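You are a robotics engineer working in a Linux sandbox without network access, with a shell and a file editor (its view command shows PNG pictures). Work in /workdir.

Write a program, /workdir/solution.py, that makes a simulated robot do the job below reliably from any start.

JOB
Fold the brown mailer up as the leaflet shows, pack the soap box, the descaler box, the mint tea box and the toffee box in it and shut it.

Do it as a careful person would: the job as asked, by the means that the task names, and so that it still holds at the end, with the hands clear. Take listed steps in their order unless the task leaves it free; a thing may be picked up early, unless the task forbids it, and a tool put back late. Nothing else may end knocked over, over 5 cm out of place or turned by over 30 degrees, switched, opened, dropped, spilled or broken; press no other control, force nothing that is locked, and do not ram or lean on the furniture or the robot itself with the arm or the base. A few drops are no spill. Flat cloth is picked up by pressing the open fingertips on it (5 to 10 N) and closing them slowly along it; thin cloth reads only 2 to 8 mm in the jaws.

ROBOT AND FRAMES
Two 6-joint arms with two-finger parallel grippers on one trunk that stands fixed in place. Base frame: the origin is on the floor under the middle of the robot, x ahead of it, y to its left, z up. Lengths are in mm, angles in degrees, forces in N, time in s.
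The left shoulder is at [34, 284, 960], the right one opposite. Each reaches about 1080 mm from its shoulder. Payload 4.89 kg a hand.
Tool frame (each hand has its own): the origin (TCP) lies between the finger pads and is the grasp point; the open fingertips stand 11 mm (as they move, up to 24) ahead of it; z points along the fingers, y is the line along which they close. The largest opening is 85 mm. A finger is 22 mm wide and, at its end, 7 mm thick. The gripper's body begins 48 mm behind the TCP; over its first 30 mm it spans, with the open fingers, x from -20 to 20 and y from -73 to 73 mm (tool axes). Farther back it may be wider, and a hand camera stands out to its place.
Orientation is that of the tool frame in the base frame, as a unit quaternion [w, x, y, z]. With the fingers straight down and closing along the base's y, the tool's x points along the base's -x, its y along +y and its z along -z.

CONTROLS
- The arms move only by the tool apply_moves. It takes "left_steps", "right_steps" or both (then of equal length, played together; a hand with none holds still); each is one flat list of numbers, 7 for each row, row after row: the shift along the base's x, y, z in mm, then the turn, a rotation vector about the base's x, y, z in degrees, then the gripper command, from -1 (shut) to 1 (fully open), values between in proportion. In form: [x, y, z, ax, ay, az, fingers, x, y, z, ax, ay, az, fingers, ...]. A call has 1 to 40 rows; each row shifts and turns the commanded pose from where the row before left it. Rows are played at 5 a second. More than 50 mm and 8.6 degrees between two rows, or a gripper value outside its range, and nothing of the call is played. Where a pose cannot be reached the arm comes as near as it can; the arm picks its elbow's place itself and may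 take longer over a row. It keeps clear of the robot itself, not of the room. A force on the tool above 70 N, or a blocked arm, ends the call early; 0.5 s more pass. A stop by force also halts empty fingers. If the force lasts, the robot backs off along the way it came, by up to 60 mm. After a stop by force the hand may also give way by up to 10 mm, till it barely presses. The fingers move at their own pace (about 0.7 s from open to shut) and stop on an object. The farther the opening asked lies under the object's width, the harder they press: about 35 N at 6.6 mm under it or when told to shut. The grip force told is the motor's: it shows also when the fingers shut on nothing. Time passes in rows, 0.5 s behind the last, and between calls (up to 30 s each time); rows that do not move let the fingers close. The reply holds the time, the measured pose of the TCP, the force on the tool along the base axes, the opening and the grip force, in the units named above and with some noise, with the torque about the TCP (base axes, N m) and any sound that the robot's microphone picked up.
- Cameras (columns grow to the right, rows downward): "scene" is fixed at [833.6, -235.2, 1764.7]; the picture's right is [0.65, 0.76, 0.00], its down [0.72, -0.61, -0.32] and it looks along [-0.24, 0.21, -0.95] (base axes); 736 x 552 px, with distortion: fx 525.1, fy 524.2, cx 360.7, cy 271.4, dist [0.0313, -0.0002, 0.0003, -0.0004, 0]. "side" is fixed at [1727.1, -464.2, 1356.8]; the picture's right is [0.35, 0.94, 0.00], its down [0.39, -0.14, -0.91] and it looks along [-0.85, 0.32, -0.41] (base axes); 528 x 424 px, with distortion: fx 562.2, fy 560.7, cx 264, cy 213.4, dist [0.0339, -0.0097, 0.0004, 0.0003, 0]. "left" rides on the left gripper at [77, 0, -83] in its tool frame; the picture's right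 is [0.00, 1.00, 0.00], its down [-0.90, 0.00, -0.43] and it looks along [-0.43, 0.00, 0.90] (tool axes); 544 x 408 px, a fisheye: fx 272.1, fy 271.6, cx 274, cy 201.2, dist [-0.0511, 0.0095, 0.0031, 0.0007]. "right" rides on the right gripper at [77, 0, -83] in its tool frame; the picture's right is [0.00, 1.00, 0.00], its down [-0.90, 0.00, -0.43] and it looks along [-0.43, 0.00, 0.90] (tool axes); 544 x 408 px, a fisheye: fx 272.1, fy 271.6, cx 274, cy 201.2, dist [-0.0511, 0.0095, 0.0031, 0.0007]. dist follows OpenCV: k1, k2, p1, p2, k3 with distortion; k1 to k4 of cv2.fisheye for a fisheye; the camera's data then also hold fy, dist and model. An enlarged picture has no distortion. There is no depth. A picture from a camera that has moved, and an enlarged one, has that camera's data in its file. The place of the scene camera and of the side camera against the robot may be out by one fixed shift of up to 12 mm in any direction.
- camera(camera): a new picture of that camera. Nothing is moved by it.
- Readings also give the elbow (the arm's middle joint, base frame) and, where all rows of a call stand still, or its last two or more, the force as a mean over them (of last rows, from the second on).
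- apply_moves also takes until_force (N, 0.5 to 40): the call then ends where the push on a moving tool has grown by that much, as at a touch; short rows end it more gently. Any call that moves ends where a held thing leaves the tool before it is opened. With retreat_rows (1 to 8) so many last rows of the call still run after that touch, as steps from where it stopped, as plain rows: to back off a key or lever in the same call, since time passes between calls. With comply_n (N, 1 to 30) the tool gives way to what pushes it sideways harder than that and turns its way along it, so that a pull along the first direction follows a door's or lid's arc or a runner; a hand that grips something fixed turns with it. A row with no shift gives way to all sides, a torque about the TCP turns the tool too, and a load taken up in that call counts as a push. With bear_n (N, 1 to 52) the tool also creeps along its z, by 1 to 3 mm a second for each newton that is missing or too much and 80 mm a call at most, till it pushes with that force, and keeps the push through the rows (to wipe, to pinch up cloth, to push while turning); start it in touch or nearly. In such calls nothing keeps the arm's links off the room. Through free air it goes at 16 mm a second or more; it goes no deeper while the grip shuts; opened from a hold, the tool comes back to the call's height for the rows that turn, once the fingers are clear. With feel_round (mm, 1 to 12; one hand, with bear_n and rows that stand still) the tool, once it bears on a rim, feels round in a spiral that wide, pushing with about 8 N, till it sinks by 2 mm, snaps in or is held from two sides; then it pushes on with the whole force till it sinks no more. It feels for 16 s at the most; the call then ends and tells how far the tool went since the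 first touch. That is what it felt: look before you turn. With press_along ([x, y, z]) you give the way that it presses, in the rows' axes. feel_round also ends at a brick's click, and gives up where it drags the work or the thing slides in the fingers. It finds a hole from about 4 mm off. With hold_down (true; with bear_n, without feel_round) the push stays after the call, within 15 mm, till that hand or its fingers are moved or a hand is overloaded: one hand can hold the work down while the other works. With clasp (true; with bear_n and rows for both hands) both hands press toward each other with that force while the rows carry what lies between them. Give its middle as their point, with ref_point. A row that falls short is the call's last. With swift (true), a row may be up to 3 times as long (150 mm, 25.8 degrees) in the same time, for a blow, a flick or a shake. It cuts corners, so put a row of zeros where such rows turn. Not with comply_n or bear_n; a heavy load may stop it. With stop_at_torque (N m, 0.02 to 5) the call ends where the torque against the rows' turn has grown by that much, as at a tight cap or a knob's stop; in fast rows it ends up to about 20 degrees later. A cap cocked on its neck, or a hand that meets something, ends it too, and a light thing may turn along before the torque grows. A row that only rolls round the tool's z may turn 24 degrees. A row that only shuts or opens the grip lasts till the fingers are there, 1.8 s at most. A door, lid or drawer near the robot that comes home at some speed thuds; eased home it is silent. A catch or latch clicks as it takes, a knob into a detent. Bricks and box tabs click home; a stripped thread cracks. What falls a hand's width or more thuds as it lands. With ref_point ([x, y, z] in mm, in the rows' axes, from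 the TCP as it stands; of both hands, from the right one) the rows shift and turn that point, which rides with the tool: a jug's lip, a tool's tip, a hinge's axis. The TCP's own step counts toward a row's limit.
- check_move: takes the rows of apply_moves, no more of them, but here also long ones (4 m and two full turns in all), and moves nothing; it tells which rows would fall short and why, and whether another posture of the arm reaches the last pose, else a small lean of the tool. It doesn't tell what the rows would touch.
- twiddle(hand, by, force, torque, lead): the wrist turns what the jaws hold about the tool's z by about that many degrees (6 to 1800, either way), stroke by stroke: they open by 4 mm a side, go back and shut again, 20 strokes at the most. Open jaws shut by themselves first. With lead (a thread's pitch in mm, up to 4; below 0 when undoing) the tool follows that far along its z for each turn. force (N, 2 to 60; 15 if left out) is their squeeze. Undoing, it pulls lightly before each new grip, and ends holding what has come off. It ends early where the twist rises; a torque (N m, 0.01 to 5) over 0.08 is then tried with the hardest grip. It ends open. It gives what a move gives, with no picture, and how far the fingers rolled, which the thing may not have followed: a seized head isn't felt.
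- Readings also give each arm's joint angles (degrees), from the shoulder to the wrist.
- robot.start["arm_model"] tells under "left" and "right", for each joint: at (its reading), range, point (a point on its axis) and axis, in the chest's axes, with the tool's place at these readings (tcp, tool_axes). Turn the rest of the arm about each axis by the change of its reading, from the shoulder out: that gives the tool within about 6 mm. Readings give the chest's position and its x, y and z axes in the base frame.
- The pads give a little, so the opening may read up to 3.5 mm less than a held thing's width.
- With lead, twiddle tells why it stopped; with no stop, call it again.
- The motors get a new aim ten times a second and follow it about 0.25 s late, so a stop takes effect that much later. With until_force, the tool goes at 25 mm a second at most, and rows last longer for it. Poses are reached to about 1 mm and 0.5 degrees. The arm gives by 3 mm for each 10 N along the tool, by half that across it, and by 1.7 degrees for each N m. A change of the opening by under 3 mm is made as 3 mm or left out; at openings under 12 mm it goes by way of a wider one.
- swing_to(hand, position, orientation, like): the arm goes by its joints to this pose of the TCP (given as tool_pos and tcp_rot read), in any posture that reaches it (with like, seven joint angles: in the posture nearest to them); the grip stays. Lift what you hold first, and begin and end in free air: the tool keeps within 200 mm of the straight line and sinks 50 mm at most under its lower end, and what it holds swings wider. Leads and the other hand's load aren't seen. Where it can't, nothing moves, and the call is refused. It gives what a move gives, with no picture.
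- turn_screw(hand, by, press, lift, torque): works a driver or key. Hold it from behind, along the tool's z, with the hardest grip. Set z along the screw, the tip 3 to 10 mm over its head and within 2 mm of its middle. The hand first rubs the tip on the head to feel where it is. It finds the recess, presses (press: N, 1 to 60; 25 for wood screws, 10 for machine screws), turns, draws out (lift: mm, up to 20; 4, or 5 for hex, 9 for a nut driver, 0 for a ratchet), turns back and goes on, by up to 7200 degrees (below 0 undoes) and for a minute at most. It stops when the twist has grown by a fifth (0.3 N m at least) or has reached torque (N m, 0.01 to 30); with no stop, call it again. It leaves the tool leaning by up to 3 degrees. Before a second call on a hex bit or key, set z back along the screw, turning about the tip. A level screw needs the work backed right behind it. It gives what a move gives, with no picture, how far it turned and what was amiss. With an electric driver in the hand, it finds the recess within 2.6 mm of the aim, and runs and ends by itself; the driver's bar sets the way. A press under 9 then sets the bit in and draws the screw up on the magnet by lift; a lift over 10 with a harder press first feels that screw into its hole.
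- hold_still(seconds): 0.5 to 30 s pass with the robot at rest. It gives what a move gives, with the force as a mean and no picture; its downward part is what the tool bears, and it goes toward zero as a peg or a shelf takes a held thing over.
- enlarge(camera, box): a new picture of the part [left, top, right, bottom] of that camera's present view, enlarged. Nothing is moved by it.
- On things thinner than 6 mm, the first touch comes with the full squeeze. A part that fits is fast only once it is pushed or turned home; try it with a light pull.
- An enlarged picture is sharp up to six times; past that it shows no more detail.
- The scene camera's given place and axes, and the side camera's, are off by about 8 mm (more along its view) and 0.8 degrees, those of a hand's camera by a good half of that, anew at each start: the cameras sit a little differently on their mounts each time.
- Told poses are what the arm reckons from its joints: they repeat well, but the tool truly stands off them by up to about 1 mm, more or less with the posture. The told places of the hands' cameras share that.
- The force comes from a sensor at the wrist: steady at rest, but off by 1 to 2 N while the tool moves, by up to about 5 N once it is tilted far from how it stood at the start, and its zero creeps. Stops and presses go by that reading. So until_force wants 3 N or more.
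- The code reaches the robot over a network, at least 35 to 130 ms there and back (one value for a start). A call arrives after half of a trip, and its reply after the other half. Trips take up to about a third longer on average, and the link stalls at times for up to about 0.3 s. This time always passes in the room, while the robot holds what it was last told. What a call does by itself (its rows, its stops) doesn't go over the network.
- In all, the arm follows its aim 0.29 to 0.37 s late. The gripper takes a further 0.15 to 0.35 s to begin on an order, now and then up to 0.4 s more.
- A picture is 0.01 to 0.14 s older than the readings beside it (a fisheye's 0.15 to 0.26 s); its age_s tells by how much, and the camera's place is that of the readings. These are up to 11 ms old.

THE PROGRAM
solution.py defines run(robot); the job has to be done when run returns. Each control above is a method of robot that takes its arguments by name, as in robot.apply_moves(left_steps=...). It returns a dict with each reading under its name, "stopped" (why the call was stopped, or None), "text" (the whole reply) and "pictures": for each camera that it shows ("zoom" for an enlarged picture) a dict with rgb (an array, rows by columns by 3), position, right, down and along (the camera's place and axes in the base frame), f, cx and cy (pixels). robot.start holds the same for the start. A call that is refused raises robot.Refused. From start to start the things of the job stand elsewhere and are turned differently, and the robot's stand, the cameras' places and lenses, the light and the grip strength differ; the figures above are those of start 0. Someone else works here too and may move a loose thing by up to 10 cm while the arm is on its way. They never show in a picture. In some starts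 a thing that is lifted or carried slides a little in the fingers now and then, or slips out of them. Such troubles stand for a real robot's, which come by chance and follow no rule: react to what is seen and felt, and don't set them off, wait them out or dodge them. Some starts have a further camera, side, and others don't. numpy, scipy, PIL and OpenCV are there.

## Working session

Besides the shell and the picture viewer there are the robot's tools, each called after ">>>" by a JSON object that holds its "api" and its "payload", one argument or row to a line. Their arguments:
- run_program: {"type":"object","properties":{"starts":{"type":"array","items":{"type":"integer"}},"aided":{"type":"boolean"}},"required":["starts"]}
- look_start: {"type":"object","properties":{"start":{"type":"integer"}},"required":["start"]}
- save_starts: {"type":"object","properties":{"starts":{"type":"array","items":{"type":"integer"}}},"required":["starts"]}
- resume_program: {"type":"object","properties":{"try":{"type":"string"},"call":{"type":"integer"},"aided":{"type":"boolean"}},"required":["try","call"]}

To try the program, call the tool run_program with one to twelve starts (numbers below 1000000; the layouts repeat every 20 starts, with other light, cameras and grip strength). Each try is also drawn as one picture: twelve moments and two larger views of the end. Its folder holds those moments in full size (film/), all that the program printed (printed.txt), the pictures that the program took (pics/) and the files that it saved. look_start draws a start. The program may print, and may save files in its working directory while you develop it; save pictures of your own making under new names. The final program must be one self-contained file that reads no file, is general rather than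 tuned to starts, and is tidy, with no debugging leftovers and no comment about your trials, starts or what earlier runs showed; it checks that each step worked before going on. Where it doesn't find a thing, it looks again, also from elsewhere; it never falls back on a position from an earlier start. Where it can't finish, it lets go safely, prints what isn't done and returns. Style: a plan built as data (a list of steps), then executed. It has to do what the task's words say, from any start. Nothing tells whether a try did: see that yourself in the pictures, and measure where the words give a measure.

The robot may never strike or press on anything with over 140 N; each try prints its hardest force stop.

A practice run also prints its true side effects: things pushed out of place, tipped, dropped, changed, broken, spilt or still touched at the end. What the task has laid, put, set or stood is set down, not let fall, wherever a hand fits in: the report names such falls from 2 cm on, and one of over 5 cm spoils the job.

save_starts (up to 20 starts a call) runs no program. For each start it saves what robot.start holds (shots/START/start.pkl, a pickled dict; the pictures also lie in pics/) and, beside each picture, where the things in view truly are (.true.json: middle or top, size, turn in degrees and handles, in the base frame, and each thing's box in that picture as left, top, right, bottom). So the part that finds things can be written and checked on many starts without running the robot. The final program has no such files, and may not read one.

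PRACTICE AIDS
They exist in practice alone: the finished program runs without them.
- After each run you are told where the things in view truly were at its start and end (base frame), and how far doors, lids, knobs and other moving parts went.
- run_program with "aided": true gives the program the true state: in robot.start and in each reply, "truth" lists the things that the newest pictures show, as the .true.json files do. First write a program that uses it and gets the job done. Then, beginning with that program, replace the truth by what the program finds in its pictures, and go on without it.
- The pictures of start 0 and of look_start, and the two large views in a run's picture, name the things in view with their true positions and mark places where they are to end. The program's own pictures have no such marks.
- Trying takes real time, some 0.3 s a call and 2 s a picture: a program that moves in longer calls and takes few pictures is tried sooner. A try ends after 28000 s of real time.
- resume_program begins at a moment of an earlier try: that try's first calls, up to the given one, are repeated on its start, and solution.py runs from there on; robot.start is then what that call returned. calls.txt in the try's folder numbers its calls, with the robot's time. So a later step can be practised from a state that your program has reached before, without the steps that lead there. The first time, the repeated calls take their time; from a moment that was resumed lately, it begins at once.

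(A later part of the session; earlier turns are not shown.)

```bash
cd /workdir; cat shut.py; for s in 84 86 94 80; do echo == $s; awk '/^22 /,0' runs/051_start$s/log.txt | awk '/^23 /{n++} n<3' | cut -c1-150 | head -24; done
```

```text
# ---------------------------------------------------------------- shutting

def bend_wing(job, s):
    def push(a, gap=0):
        lean, roll = np.interp(a, (90, 160), (14, 27)), np.interp(a, (0, 90, 160), (130, 80, 24))
        return behind(wing, {**TRAY, 'lid': 8 * cos(a) * (a > 5), wing: a}, s * 123, 162,
                      270 + s * roll, (s * lean * sin(a), lean * cos(a)), gap)
    arms, hand, wing = hold_front_wall(job, -s), HAND_OF[s], SIDE[s] + ' lid wing'
    first = push(0, 12)
    arms.go(hand, to(190 * s, 20, 130, first[3], (0, 8), 0), to(y=first[1] + 15), first)
    arms.go(hand, *map(push, range(15, 151, 15)), push(162), pace=15, rest=35)
    arms.go(hand, *map(push, range(140, 69, -10)), pace=15)
    arms.go(hand, to(170 * s), aside(s))
    check_folds(job, {wing: 94})


def bend_tuck_flap(job):
    """The flap is bent less than the other panels: its spring against the front wall keeps the lid shut."""
    def grip(a, lid, jaws=0, out=8):
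        axes, shift = placing('tuck flap', {**TRAY, 'lid': lid, 'tuck flap': a})
        return to(*shift + axes @ [35, 234.7 + out, 0], 360, (0, -a - lid), jaws)
    arms = hold_front_wall(job, -1)
    arms.go('right', to(z=260), grip(0, 0, 40, 80), grip(0, 0, 40), grip(0, 0), rest=3)
    if not 1 < arms.opening('right') < 8:
        raise Failed('the tuck flap is not in the jaws')
    arms.go('right', *[grip(*angles) for angles in np.linspace((0, 0), (118, -40), 15)], rest=25)
    arms.go('right', *[grip(*angles) for angles in np.linspace((118, -40), (64, -14), 7)], grip(64, -14, 24), rest=3)
    arms.go('right', grip(64, -14, 24, 80), to(z=260, lean=(0, 0)), raised(aside(1), 100))
    job.expect({'lid': -14})
    check_folds(job, {'tuck flap': 65})


def on_lid(gape):
    """The hinder of the open fingers lies on the lid near its front edge, the lid being open by this angle."""
    return to(15, 59 - 102 * cos(gape) + HALF * sin(gape) - 42.5, 62.5 + 102 * sin(gape) + HALF * cos(gape), 360, (0, 0), 85)


def astride(gape, bend, out=35, jaws=58):
    """Open fingers, one on the lid and one that far out on the tuck flap, which give them these angles."""
    fall = bend - gape
    ridge = np.array([59 - 114.7 * cos(gape), 62.5 + 114.7 * sin(gape)])
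    ridge += 2.2 * np.array([sin((gape - fall) / 2), cos((gape - fall) / 2)])
    front = ridge - out * np.array([cos(fall), sin(fall)])
    back = ridge + (np.sqrt(jaws ** 2 - (out * sin(bend)) ** 2) - out * cos(bend)) * np.array([cos(gape), -sin(gape)])
    return to(15, *(front + back) / 2, 360, (0, np.degrees(np.arcsin((front[1] - back[1]) / jaws))), jaws)


def tuck_in(arms):
    """Leads the tuck flap's edge in behind the front wall. Where it lands on the wall, it is bent farther."""
    arms.go('right', astride(34, 40, 70, 85), astride(34, 45), pace=10, rest=3)
    arms.go('right', *[astride(34, bend) for bend in range(50, 116, 5)], pace=5)
    for bend in (119, 125, 131):
        way = [astride(34, bend), astride(30, bend, 33), astride(26, bend - 2, 30), astride(22, 112, 24), astride(18, 104, 19)]
        before = arms.force('right')[2]
        arms.go('right', *way, pace=3)
        if arms.force('right')[2] < before + 6:
            return
        arms.go('right', *way[::-1], pace=5)
    raise Failed('the tuck flap does not go in')


def press_home(arms):
    """Pushes the lid down level with the walls. The fingers must not rub along it, or they drag the mailer."""
    arms.go('right', astride(14, 99, 14), astride(10, 96, 10), pace=3)
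    arms.shift('right', y=-3, z=20, pace=4)
    arms.go('right', to(z=115, lean=(0, 0)), to(y=-42, jaws=0), rest=4)
    for _ in range(4):
        if not arms.shift('right', z=62.5 - arms.tip('right')[2], pace=3, until_force=24):
            raise Failed('something keeps the lid from shutting')
    arms.call('hold_still', seconds=7)
    arms.go('right', to(z=85), pace=3)


def check_shut(job):
    """Looks at the lid from above and from the side."""
    job.arms.go('right', to(150, 130, 130, 313, (30, 28)), to(z=70))
    job.expect({'lid': 90, 'tuck flap': 90, 'left lid wing': 92, 'right lid wing': 92})
    if not job.eyes.find(job.mailer, job.eyes.look(['scene', 'right'], job.mailer), job.spreads(job.mailer), 0.8):
        job.expect({'lid': 50, 'tuck flap': 66})
    job.expect({panel: job.mailer.state[panel] for panel in ('lid', 'tuck flap')})
    if job.folds['lid'] < 87.5 or job.folds['tuck flap'] < 78:
        raise Failed('the lid has sprung open')


def shut_lid(job):
    arms = job.work_at(job.mailer.place)
    arms.travel({hand: raised(aside(s), 80) for s, hand in HAND_OF.items() if hand != job.holder})
    job.locate()
    place = job.mailer.place
    release_front_wall(job)
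    arms.travel({'left': to(-102, -75, 130, 180, (-13, -6), 0)})
    job.check_unmoved()
    arms.go('left', to(y=-62, z=75), to(y=-30))
    arms.feel('left', 16, 4)
    arms.bear('left', 15)
    job.check_unmoved()
    job.work_at(place).travel({'right': on_lid(118)}, 255)
    job.expect({'lid': 45})
    arms.go('right', *map(on_lid, range(114, 33, -8)), pace=15)
    tuck_in(arms)
    press_home(arms)
    arms.travel({hand: aside(s) for s, hand in HAND_OF.items()}, 190)
    check_shut(job)
== 84
22 bend the tuck flap  #529 t963
   #538 mailer slr 205/248 (600 -83 -90) err(1.3 -1.9 -0.2)
   #538 mailer slr 193/244 (600 -83 -90) err(1.3 -1.7 -0.1)
   #546 mailer slr 269/305 (600 -83 -90) err(1.1 -1.6 -0.1)
   #546 mailer slr 276/311 (600 -83 -90) err(1.1 -1.6 -0.1)
   es tf 0.99/0.30 true 63.6
23 shut the lid  #546 t996
   #551 mailer slr 252/295 (600 -83 -90) err(1.1 -1.6 -0.1)
   #551 mailer slr 248/289 (600 -83 -90) err(0.9 -1.6 0.1)
   #558 mailer slr 292/365 (600 -82 -90) err(1.1 -1.1 -0.3)
   #558 mailer slr 292/365 (600 -82 -90) err(1.0 -1.1 -0.3)
   #560 feel l 63.0 open 0.0
   #565 mailer slr 267/331 (600 -82 -90) err(1.1 -1.2 -0.2)
   #565 mailer slr 267/326 (600 -82 -90) err(1.2 -1.2 -0.3)
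   #584 mailer sr 0/367 (600 -82 -90) err(-173.8 163.8 47.7) tilt15 lid=90/92 tf=90/-116
   #584 mailer sr 0/367 (600 -82 -90) err(-173.8 163.8 47.7) tilt15 lid=90/92 tf=90/-116
   #584 mailer sr 0/210 (308 64 -140) err(-466.0 310.0 -2.0) tilt15 lid=90/92 tf=90/-116
   #584 mailer sr 32/194 (523 360 -78) err(-250.5 606.3 59.9) tilt15 lid=92/92 tf=90/-116
!! Trying to shut the lid: the lid has sprung open
   #589 <heard: thud, thud, thud, thud>
23 shut the lid  #589 t1075
   #591 mailer s 0/215 (600 -82 -90) err(-100.8 132.8 -67.3) tilt90 lid=50/63 tf=66/-67
   #591 mailer s 0/215 (600 -82 -90) err(-100.8 132.8 -67.3) tilt90 lid=50/63 tf=66/-67
   #591 mailer s 128/246 (948 558 0) err(246.7 772.6 23.3) tilt90 lid=50/63 tf=66/-67
== 86
22 bend the tuck flap  #494 t874
   #503 mailer slr 243/249 (599 -83 -91) err(0.7 -0.4 -0.7)
   #511 mailer slr 296/308 (599 -84 -91) err(1.2 -0.7 -0.6)
   es tf 1.00/0.75 true 63.2
23 shut the lid  #511 t907
   #516 mailer slr 297/304 (599 -84 -91) err(1.2 -0.7 -0.7)
   #523 mailer slr 338/345 (599 -83 -91) err(1.0 -0.5 -0.8)
   #525 feel l 63.3 open 0.0
   #530 mailer slr 299/307 (599 -84 -91) err(1.2 -0.7 -0.6)
   #534 STOP stopped in row 14 (right hand): the held thing left the tool; the commanded pose is now the measured one
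!! Trying to shut the lid: something keeps the lid from shutting
23 shut the lid  #545 t966
   #550 mailer slr 258/269 (604 -88 -91) err(0.4 0.8 -0.6) lid=43/59 tf=72/-44
   #555 mailer slr 310/323 (604 -89 -90) err(0.1 0.4 -0.5) lid=42/57 tf=72/-44
   #557 feel l 63.1 open 0.0
   #562 mailer slr 270/284 (604 -89 -91) err(0.5 -0.1 -0.6) lid=41/57 tf=71/-44
   #581 mailer sr 0/352 (604 -89 -91) err(-163.5 162.9 50.4) tilt22 lid=90/92 tf=90/-110
   #581 mailer sr 0/352 (604 -89 -91) err(-163.5 162.9 50.4) tilt22 lid=90/92 tf=90/-110
   #581 mailer sr 0/0 (852 144 -45) err(84.0 396.0 -84.0) tilt22 lid=90/92 tf=90/-110
   #581 mailer sr 84/143 (689 344 -82) err(-78.9 596.2 58.7) tilt22 lid=92/92 tf=86/-110
!! Trying to shut the lid: the lid has sprung open
   #586 <heard: thud, thud>
== 94
22 bend the tuck flap  #460 t798
   #469 mailer slr 269/271 (595 -136 -90) err(-0.6 0.4 -0.2)
   #477 mailer slr 326/327 (595 -136 -90) err(-0.9 1.2 -0.1)
   es tf 0.88/0.14 true 64.5
23 shut the lid  #477 t831
   #482 mailer slr 322/322 (595 -136 -90) err(-1.0 0.4 -0.2)
   #489 mailer slr 387/390 (595 -136 -90) err(-0.6 0.4 -0.3)
   #491 feel l 62.5 open 0.0
   #496 mailer slr 338/340 (595 -136 -90) err(-0.8 0.4 -0.3) tf=70/64
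   #503 STOP stopped in row 6 (right hand): the held thing left the tool; the commanded pose is now the measured one
   #516 mailer sr 247/374 (596 -136 -90) err(-1.0 1.3 -0.3) lid=89/77 tf=90/18
   #516 mailer sr 245/374 (596 -136 -90) err(-1.0 1.3 -0.3) lid=89/77 tf=90/18
   #516 mailer sr 246/375 (596 -136 -90) err(-1.0 1.3 -0.3) lid=89/77 tf=90/18
   #516 mailer sr 243/371 (596 -136 -90) err(-1.0 1.3 -0.3) lid=88/77 tf=90/18
!! Trying to shut the lid: the lid has sprung open
23 shut the lid  #520 t909
   #522 mailer s 222/223 (596 -136 -90) err(-1.2 0.9 -0.1) lid=58/56 tf=31/18
   #527 mailer slr 336/365 (595 -136 -90) err(-1.9 1.3 -0.3) lid=58/56 tf=36/18
   #532 mailer slr 376/395 (595 -136 -90) err(-1.9 1.3 -0.4) lid=58/56 tf=36/18
   #534 feel l 62.5 open 0.0
   #539 mailer slr 343/363 (595 -136 -90) err(-1.9 1.1 -0.4) lid=58/56 tf=36/18
   #543 STOP stopped in row 14 (right hand): the held thing left the tool; the commanded pose is now the measured one
   #559 mailer sr 31/370 (594 -121 -84) err(-49.0 -10.5 -20.5) lid=90/56 tf=90/15
   #559 mailer sr 13/377 (595 -134 -90) err(-48.1 -23.8 -26.5) lid=89/56 tf=90/15
== 80
22 bend the tuck flap  #434 t771
   #443 mailer slr 214/218 (596 -135 -89) err(-1.5 -0.9 -0.0)
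   #451 mailer slr 296/308 (595 -135 -89) err(-2.2 -0.9 -0.2)
   es tf 0.98/0.03 true 65.5
23 shut the lid  #451 t804
   #456 mailer slr 270/288 (595 -135 -89) err(-2.4 -0.8 -0.3)
   #463 mailer slr 331/337 (596 -135 -89) err(-0.7 -0.9 -0.3)
   #465 feel l 63.3 open 0.0
   #470 mailer slr 316/317 (596 -135 -89) err(-1.4 -0.9 -0.2)
   #476 STOP stopped in row 4 (right hand): the held thing left the tool; the commanded pose is now the measured one
   #478 STOP stopped in row 4 (right hand): the held thing left the tool; the commanded pose is now the measured one
   #492 mailer sr 344/346 (596 -135 -90) err(-0.8 -0.8 -0.5) lid=89/90
24 draw the hands back  #492 t868
!! The mailer is folded, packed and shut.
END #493 t874
```

```bash
cd /workdir && cat shut.py && cat plan.py && cat mk.sh && cat x_d.py x_trace.py
```

```text
# ---------------------------------------------------------------- shutting

def bend_wing(job, s):
    def push(a, gap=0):
        lean, roll = np.interp(a, (90, 160), (14, 27)), np.interp(a, (0, 90, 160), (130, 80, 24))
        return behind(wing, {**TRAY, 'lid': 8 * cos(a) * (a > 5), wing: a}, s * 123, 162,
                      270 + s * roll, (s * lean * sin(a), lean * cos(a)), gap)
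    arms, hand, wing = hold_front_wall(job, -s), HAND_OF[s], SIDE[s] + ' lid wing'
    first = push(0, 12)
    arms.go(hand, to(190 * s, 20, 130, first[3], (0, 8), 0), to(y=first[1] + 15), first)
    arms.go(hand, *map(push, range(15, 151, 15)), push(162), pace=15, rest=35)
    arms.go(hand, *map(push, range(140, 69, -10)), pace=15)
    arms.go(hand, to(170 * s), aside(s))
    check_folds(job, {wing: 94})


def bend_tuck_flap(job):
    """The flap is bent less than the other panels: its spring against the front wall keeps the lid shut."""
    def grip(a, lid, jaws=0, out=8):
        axes, shift = placing('tuck flap', {**TRAY, 'lid': lid, 'tuck flap': a})
        return to(*shift + axes @ [35, 234.7 + out, 0], 360, (0, -a - lid), jaws)
    arms = hold_front_wall(job, -1)
    arms.go('right', to(z=260), grip(0, 0, 40, 80), grip(0, 0, 40), grip(0, 0), rest=3)
    if not 1 < arms.opening('right') < 8:
        raise Failed('the tuck flap is not in the jaws')
    arms.go('right', *[grip(*angles) for angles in np.linspace((0, 0), (118, -40), 15)], rest=25)
    arms.go('right', *[grip(*angles) for angles in np.linspace((118, -40), (64, -14), 7)], grip(64, -14, 24), rest=3)
    arms.go('right', grip(64, -14, 24, 80), to(z=260, lean=(0, 0)), raised(aside(1), 100))
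    job.expect({'lid': -14})
    check_folds(job, {'tuck flap': 65})


def on_lid(gape):
    """The hinder of the open fingers lies on the lid near its front edge, the lid being open by this angle."""
    return to(15, 59 - 102 * cos(gape) + HALF * sin(gape) - 42.5, 62.5 + 102 * sin(gape) + HALF * cos(gape), 360, (0, 0), 85)


def astride(gape, bend, out=35, jaws=58):
    """Open fingers, one on the lid and one that far out on the tuck flap, which give them these angles."""
    fall = bend - gape
    ridge = np.array([59 - 114.7 * cos(gape), 62.5 + 114.7 * sin(gape)])
    ridge += 2.2 * np.array([sin((gape - fall) / 2), cos((gape - fall) / 2)])
    front = ridge - out * np.array([cos(fall), sin(fall)])
    back = ridge + (np.sqrt(jaws ** 2 - (out * sin(bend)) ** 2) - out * cos(bend)) * np.array([cos(gape), -sin(gape)])
    return to(15, *(front + back) / 2, 360, (0, np.degrees(np.arcsin((front[1] - back[1]) / jaws))), jaws)


def tuck_in(arms):
    """Leads the tuck flap's edge in behind the front wall. Where it lands on the wall, it is bent farther."""
    arms.go('right', astride(34, 40, 70, 85), astride(34, 45), pace=10, rest=3)
    arms.go('right', *[astride(34, bend) for bend in range(50, 116, 5)], pace=5)
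    for bend in (119, 125, 131):
        way = [astride(34, bend), astride(30, bend, 33), astride(26, bend - 2, 30), astride(22, 112, 24), astride(18, 104, 19)]
        before = arms.force('right')[2]
        arms.go('right', *way, pace=3)
        if arms.force('right')[2] < before + 6:
            return
        arms.go('right', *way[::-1], pace=5)
    raise Failed('the tuck flap does not go in')


def press_home(arms):
    """Pushes the lid down level with the walls. The fingers must not rub along it, or they drag the mailer."""
    arms.go('right', astride(14, 99, 14), astride(10, 96, 10), pace=3)
    arms.shift('right', y=-3, z=20, pace=4)
    arms.go('right', to(z=115, lean=(0, 0)), to(y=-42, jaws=0), rest=4)
    for _ in range(4):
        if not arms.shift('right', z=62.5 - arms.tip('right')[2], pace=3, until_force=24):
            raise Failed('something keeps the lid from shutting')
    arms.call('hold_still', seconds=7)
    arms.go('right', to(z=85), pace=3)


def check_shut(job):
    """Looks at the lid from above and from the side."""
    job.arms.go('right', to(150, 130, 130, 313, (30, 28)), to(z=70))
    job.expect({'lid': 90, 'tuck flap': 90, 'left lid wing': 92, 'right lid wing': 92})
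    if not job.eyes.find(job.mailer, job.eyes.look(['scene', 'right'], job.mailer), job.spreads(job.mailer), 0.8):
        job.expect({'lid': 50, 'tuck flap': 66})
    job.expect({panel: job.mailer.state[panel] for panel in ('lid', 'tuck flap')})
    if job.folds['lid'] < 87.5 or job.folds['tuck flap'] < 78:
        raise Failed('the lid has sprung open')


def shut_lid(job):
    arms = job.work_at(job.mailer.place)
    arms.travel({hand: raised(aside(s), 80) for s, hand in HAND_OF.items() if hand != job.holder})
    job.locate()
    place = job.mailer.place
    release_front_wall(job)
    arms.travel({'left': to(-102, -75, 130, 180, (-13, -6), 0)})
    job.check_unmoved()
    arms.go('left', to(y=-62, z=75), to(y=-30))
    arms.feel('left', 16, 4)
    arms.bear('left', 15)
    job.check_unmoved()
    job.work_at(place).travel({'right': on_lid(118)}, 255)
    job.expect({'lid': 45})
    arms.go('right', *map(on_lid, range(114, 33, -8)), pace=15)
    tuck_in(arms)
    press_home(arms)
    arms.travel({hand: aside(s) for s, hand in HAND_OF.items()}, 190)
    check_shut(job)


# ---------------------------------------------------------------- the plan

PLAN = [
    ('find the mailer and the table', find_table),
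    ("feel the table's height", touch_table),
    ('calibrate the cameras', calibrate),
    ('find the leaflet and the boxes', survey),
    *[('put the %s ready' % name, park, name) for name in BOXES],
    ('fold the front wall up', fold_front_wall),
    ('fold the back wall up', fold_back_wall),
    ('fold the left ears in', fold_ears, -1),
    ('fold the right ears in', fold_ears, 1),
    ('fold the right outer wall up', fold_outer_wall, 1, 0),
    ('fold the left outer wall up', fold_outer_wall, -1, 25),
    ('roll the left inner wall over and lock it', roll_inner_wall, -1),
    ('roll the right inner wall over and lock it', roll_inner_wall, 1),
    *[('pack the %s' % name, pack, name) for name in BOXES],
    ("bend the lid's right wing", bend_wing, 1),
    ("bend the lid's left wing", bend_wing, -1),
    ('bend the tuck flap', bend_tuck_flap),
    ('shut the lid', shut_lid),
    ('draw the hands back', Job.go_home),
]
ATTEMPTS = 4


def let_go(job):
    """Puts back what is carried, frees both hands and draws them back."""
    def take_back(hand):
        if laden(job, hand) and np.linalg.norm(arms.pose(hand)[:2] - job.source[:2]) > 10:
            arms.travel({hand: raised(job.source, LOW)}, 100 if job.locked else 0)

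    def set_free(hand):
        if laden(job, hand):
            arms.shift(hand, z=-arms.pose(hand)[2], pace=5, until_force=5)
        if arms.opening(hand) > 1:
            arms.jaws(hand, min(arms.opening(hand) + 16, 85))
        if arms.aim[hand][2] < HOME[hand][2] - 50:
            arms.go(hand, backed(arms.pose(hand), 50), pace=15)

    def draw_back(hand):
        try:
            job.go_home(hand)
        except Failed:
            arms.go(hand, to(*arms.frame.into(HUB)))
            job.go_home(hand)

    arms = job.work_at()
    for hand, action in product(sorted(HANDS, key=lambda hand: hand == job.holder), (take_back, set_free, draw_back)):
        try:
            action(hand)
        except (Failed, arms.robot.Refused) as trouble:
            print('The %s hand could not be drawn back: %s' % (hand, trouble))
    if job.errand:
        box, pose = job.errand
        box.misses.append(pose)
    job.holder = job.carrier = job.errand = None


def attempt(job, title, action, *arguments):
    try:
        for thing in (job.mailer, *job.boxes.values()):
            if thing.lost:
                job.seek(thing)
        action(job, *arguments)
        return True
    except (Failed, job.arms.robot.Refused) as trouble:
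        print('Trying to %s: %s' % (title, trouble))
        let_go(job)
        return False


def run(robot):
    job = Job(robot)
    for number, step in enumerate(PLAN):
        if not any(attempt(job, *step) for _ in range(ATTEMPTS)):
            print('Not done: ' + '; '.join(title for title, *_ in PLAN[number:]))
            return
    print('The mailer is folded, packed and shut.')
#!/bin/sh
# mk.sh [STOP [RUN BEGIN]] ; mk.sh final
cd /workdir && cat core.py body.py arms.py things.py see.py job.py push.py boxes.py fold.py shut.py plan.py > solution.py
if [ "$1" != final ]; then cat dev.py >> solution.py; echo "STOP=${1:-99}" >> solution.py
if [ -n "$2" ]; then echo "BEGIN=$3;STATE=json.loads('''$(cat runs/$2/state$3.json)''')" >> solution.py; python -c "import json;print('call',json.load(open('runs/$2/state$3.json'))['n'])"; fi
[ -n "$4" ] && cat $4 >> solution.py; fi
python -m py_compile solution.py
cat core.py body.py arms.py things.py see.py job.py push.py boxes.py fold.py shut.py plan.py | grep -o '^def [a-z_]*\|^[A-Z_]* =' | sort | uniq -d
TRACE_CAMS=[];ATTEMPTS=1
TRACE_TXT=lambda T:' '.join('%s=%.0f'%(ab(k),T[k]['now']) for k in('lid','tuck flap','left lid wing','right lid wing','back wall','front wall') if k in T)+' M'+fm([*T['mailer']['centre'],T['mailer']['yaw'],T['mailer']['tilt']],'%.1f')
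_play0=Arms.play
def _play(s,paths,**o):
    if 'right' in paths and not o and s.frame.pose_into(paths['right'][-1])[2]<135 and abs(s.frame.pose_into(paths['right'][-1])[0]-15)<3 and len(paths['right'])<38:
        for i in range(0,len(paths['right']),3): _play0(s,{h:p[i:i+3] for h,p in paths.items()})
        return True
    return _play0(s,paths,**o)
_call0=Arms.call
def _call(s,control,**kw):
    r=_call0(s,control,**kw)
    if control=='apply_moves':
        rb=s.robot;n=rb.n
        for cam in TRACE_CAMS:
            if cam=='zoom': rb.enlarge(camera='scene',box=TRACE_BOX)
            elif cam=='side':
                try: rb.enlarge(camera='side',box=TRACE_SIDE)
                except Exception: pass
            else: rb.camera(camera=cam)
        T=rb.T;o=''
        for h in HANDS:
            if 1: o+=' %s tip%s F%s w%.1f g%.0f'%(h[0],fm(s.tip(h),'%.1f'),fm(s.force(h)),s.opening(h),r[h+'_gripper_force'])
        log('   T#%d'%n,o,TRACE_TXT(T))
    return r
Arms.call=_call
_call0=Arms.call
def _call(s,control,**kw):
    r=_call0(s,control,**kw)
    if control=='apply_moves':
        rb=s.robot;n=rb.n
        for cam in TRACE_CAMS:
            if cam=='zoom': rb.enlarge(camera='scene',box=TRACE_BOX)
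            elif cam=='side':
                try: rb.enlarge(camera='side',box=TRACE_SIDE)
                except Exception: pass
            else: rb.camera(camera=cam)
        T=rb.T;o=''
        for h in HANDS:
            if h+'_steps' in kw: o+=' %s tip%s F%s w%.1f g%.0f'%(h[0],fm(s.tip(h),'%.1f'),fm(s.force(h)),s.opening(h),r[h+'_gripper_force'])
        log('   T#%d'%n,o,TRACE_TXT(T))
    return r
Arms.call=_call
```

```bash
cd /workdir; wc *.py | tail -50
```

```text
    24    169   1873 e2.py
     4     11    238 ed.py
    11     26    780 exp.py
     5     10    357 exp_fold.py
    11     52    752 f1.py
    14     54    896 f2.py
    55    186   3806 fake.py
   223   1547  11291 fold.py
   212   1472  10928 fold_042.py
     8     33    544 g1.py
   128    699   5991 job.py
    18    105   1308 k1.py
    24     63   1833 kin.py
    13     52    591 lg.py
    75    271   3913 lib.py
    36    222   2805 looks.py
     8     27    481 mon.py
    27    115   1837 off.py
    16     65    814 pk.py
    12     37    615 pk2.py
    81    340   3018 plan.py
   113    755   5741 push.py
     6     18    443 r1.py
    26     96   1580 r2.py
    24     94   1302 r3.py
    18     48   1246 rp.py
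   265   1938  15892 see.py
   105    667   5207 shut.py
   230    954  19185 sim.py
  1627  10067  82011 solution.py
     3      7    251 t0.py
    28    116   1851 t1.py
     6     11    281 t2.py
     5      9    156 t3.py
   137    826   6078 things.py
    29     59   1356 util.py
    21     72   1382 v0.py
    47    199   3278 v1.py
    21     66   1349 v2.py
    20     66   1343 v3.py
    11     32    906 v4.py
     7     29    762 v5.py
    30     81   1347 x1.py
    19     66    901 x_c.py
    25     89   1255 x_d.py
    44    318   2243 x_e.py
    13     42    970 x_f.py
    64    385   3155 x_t.py
    17     43    655 x_trace.py
  6231  36315 331098 total
```

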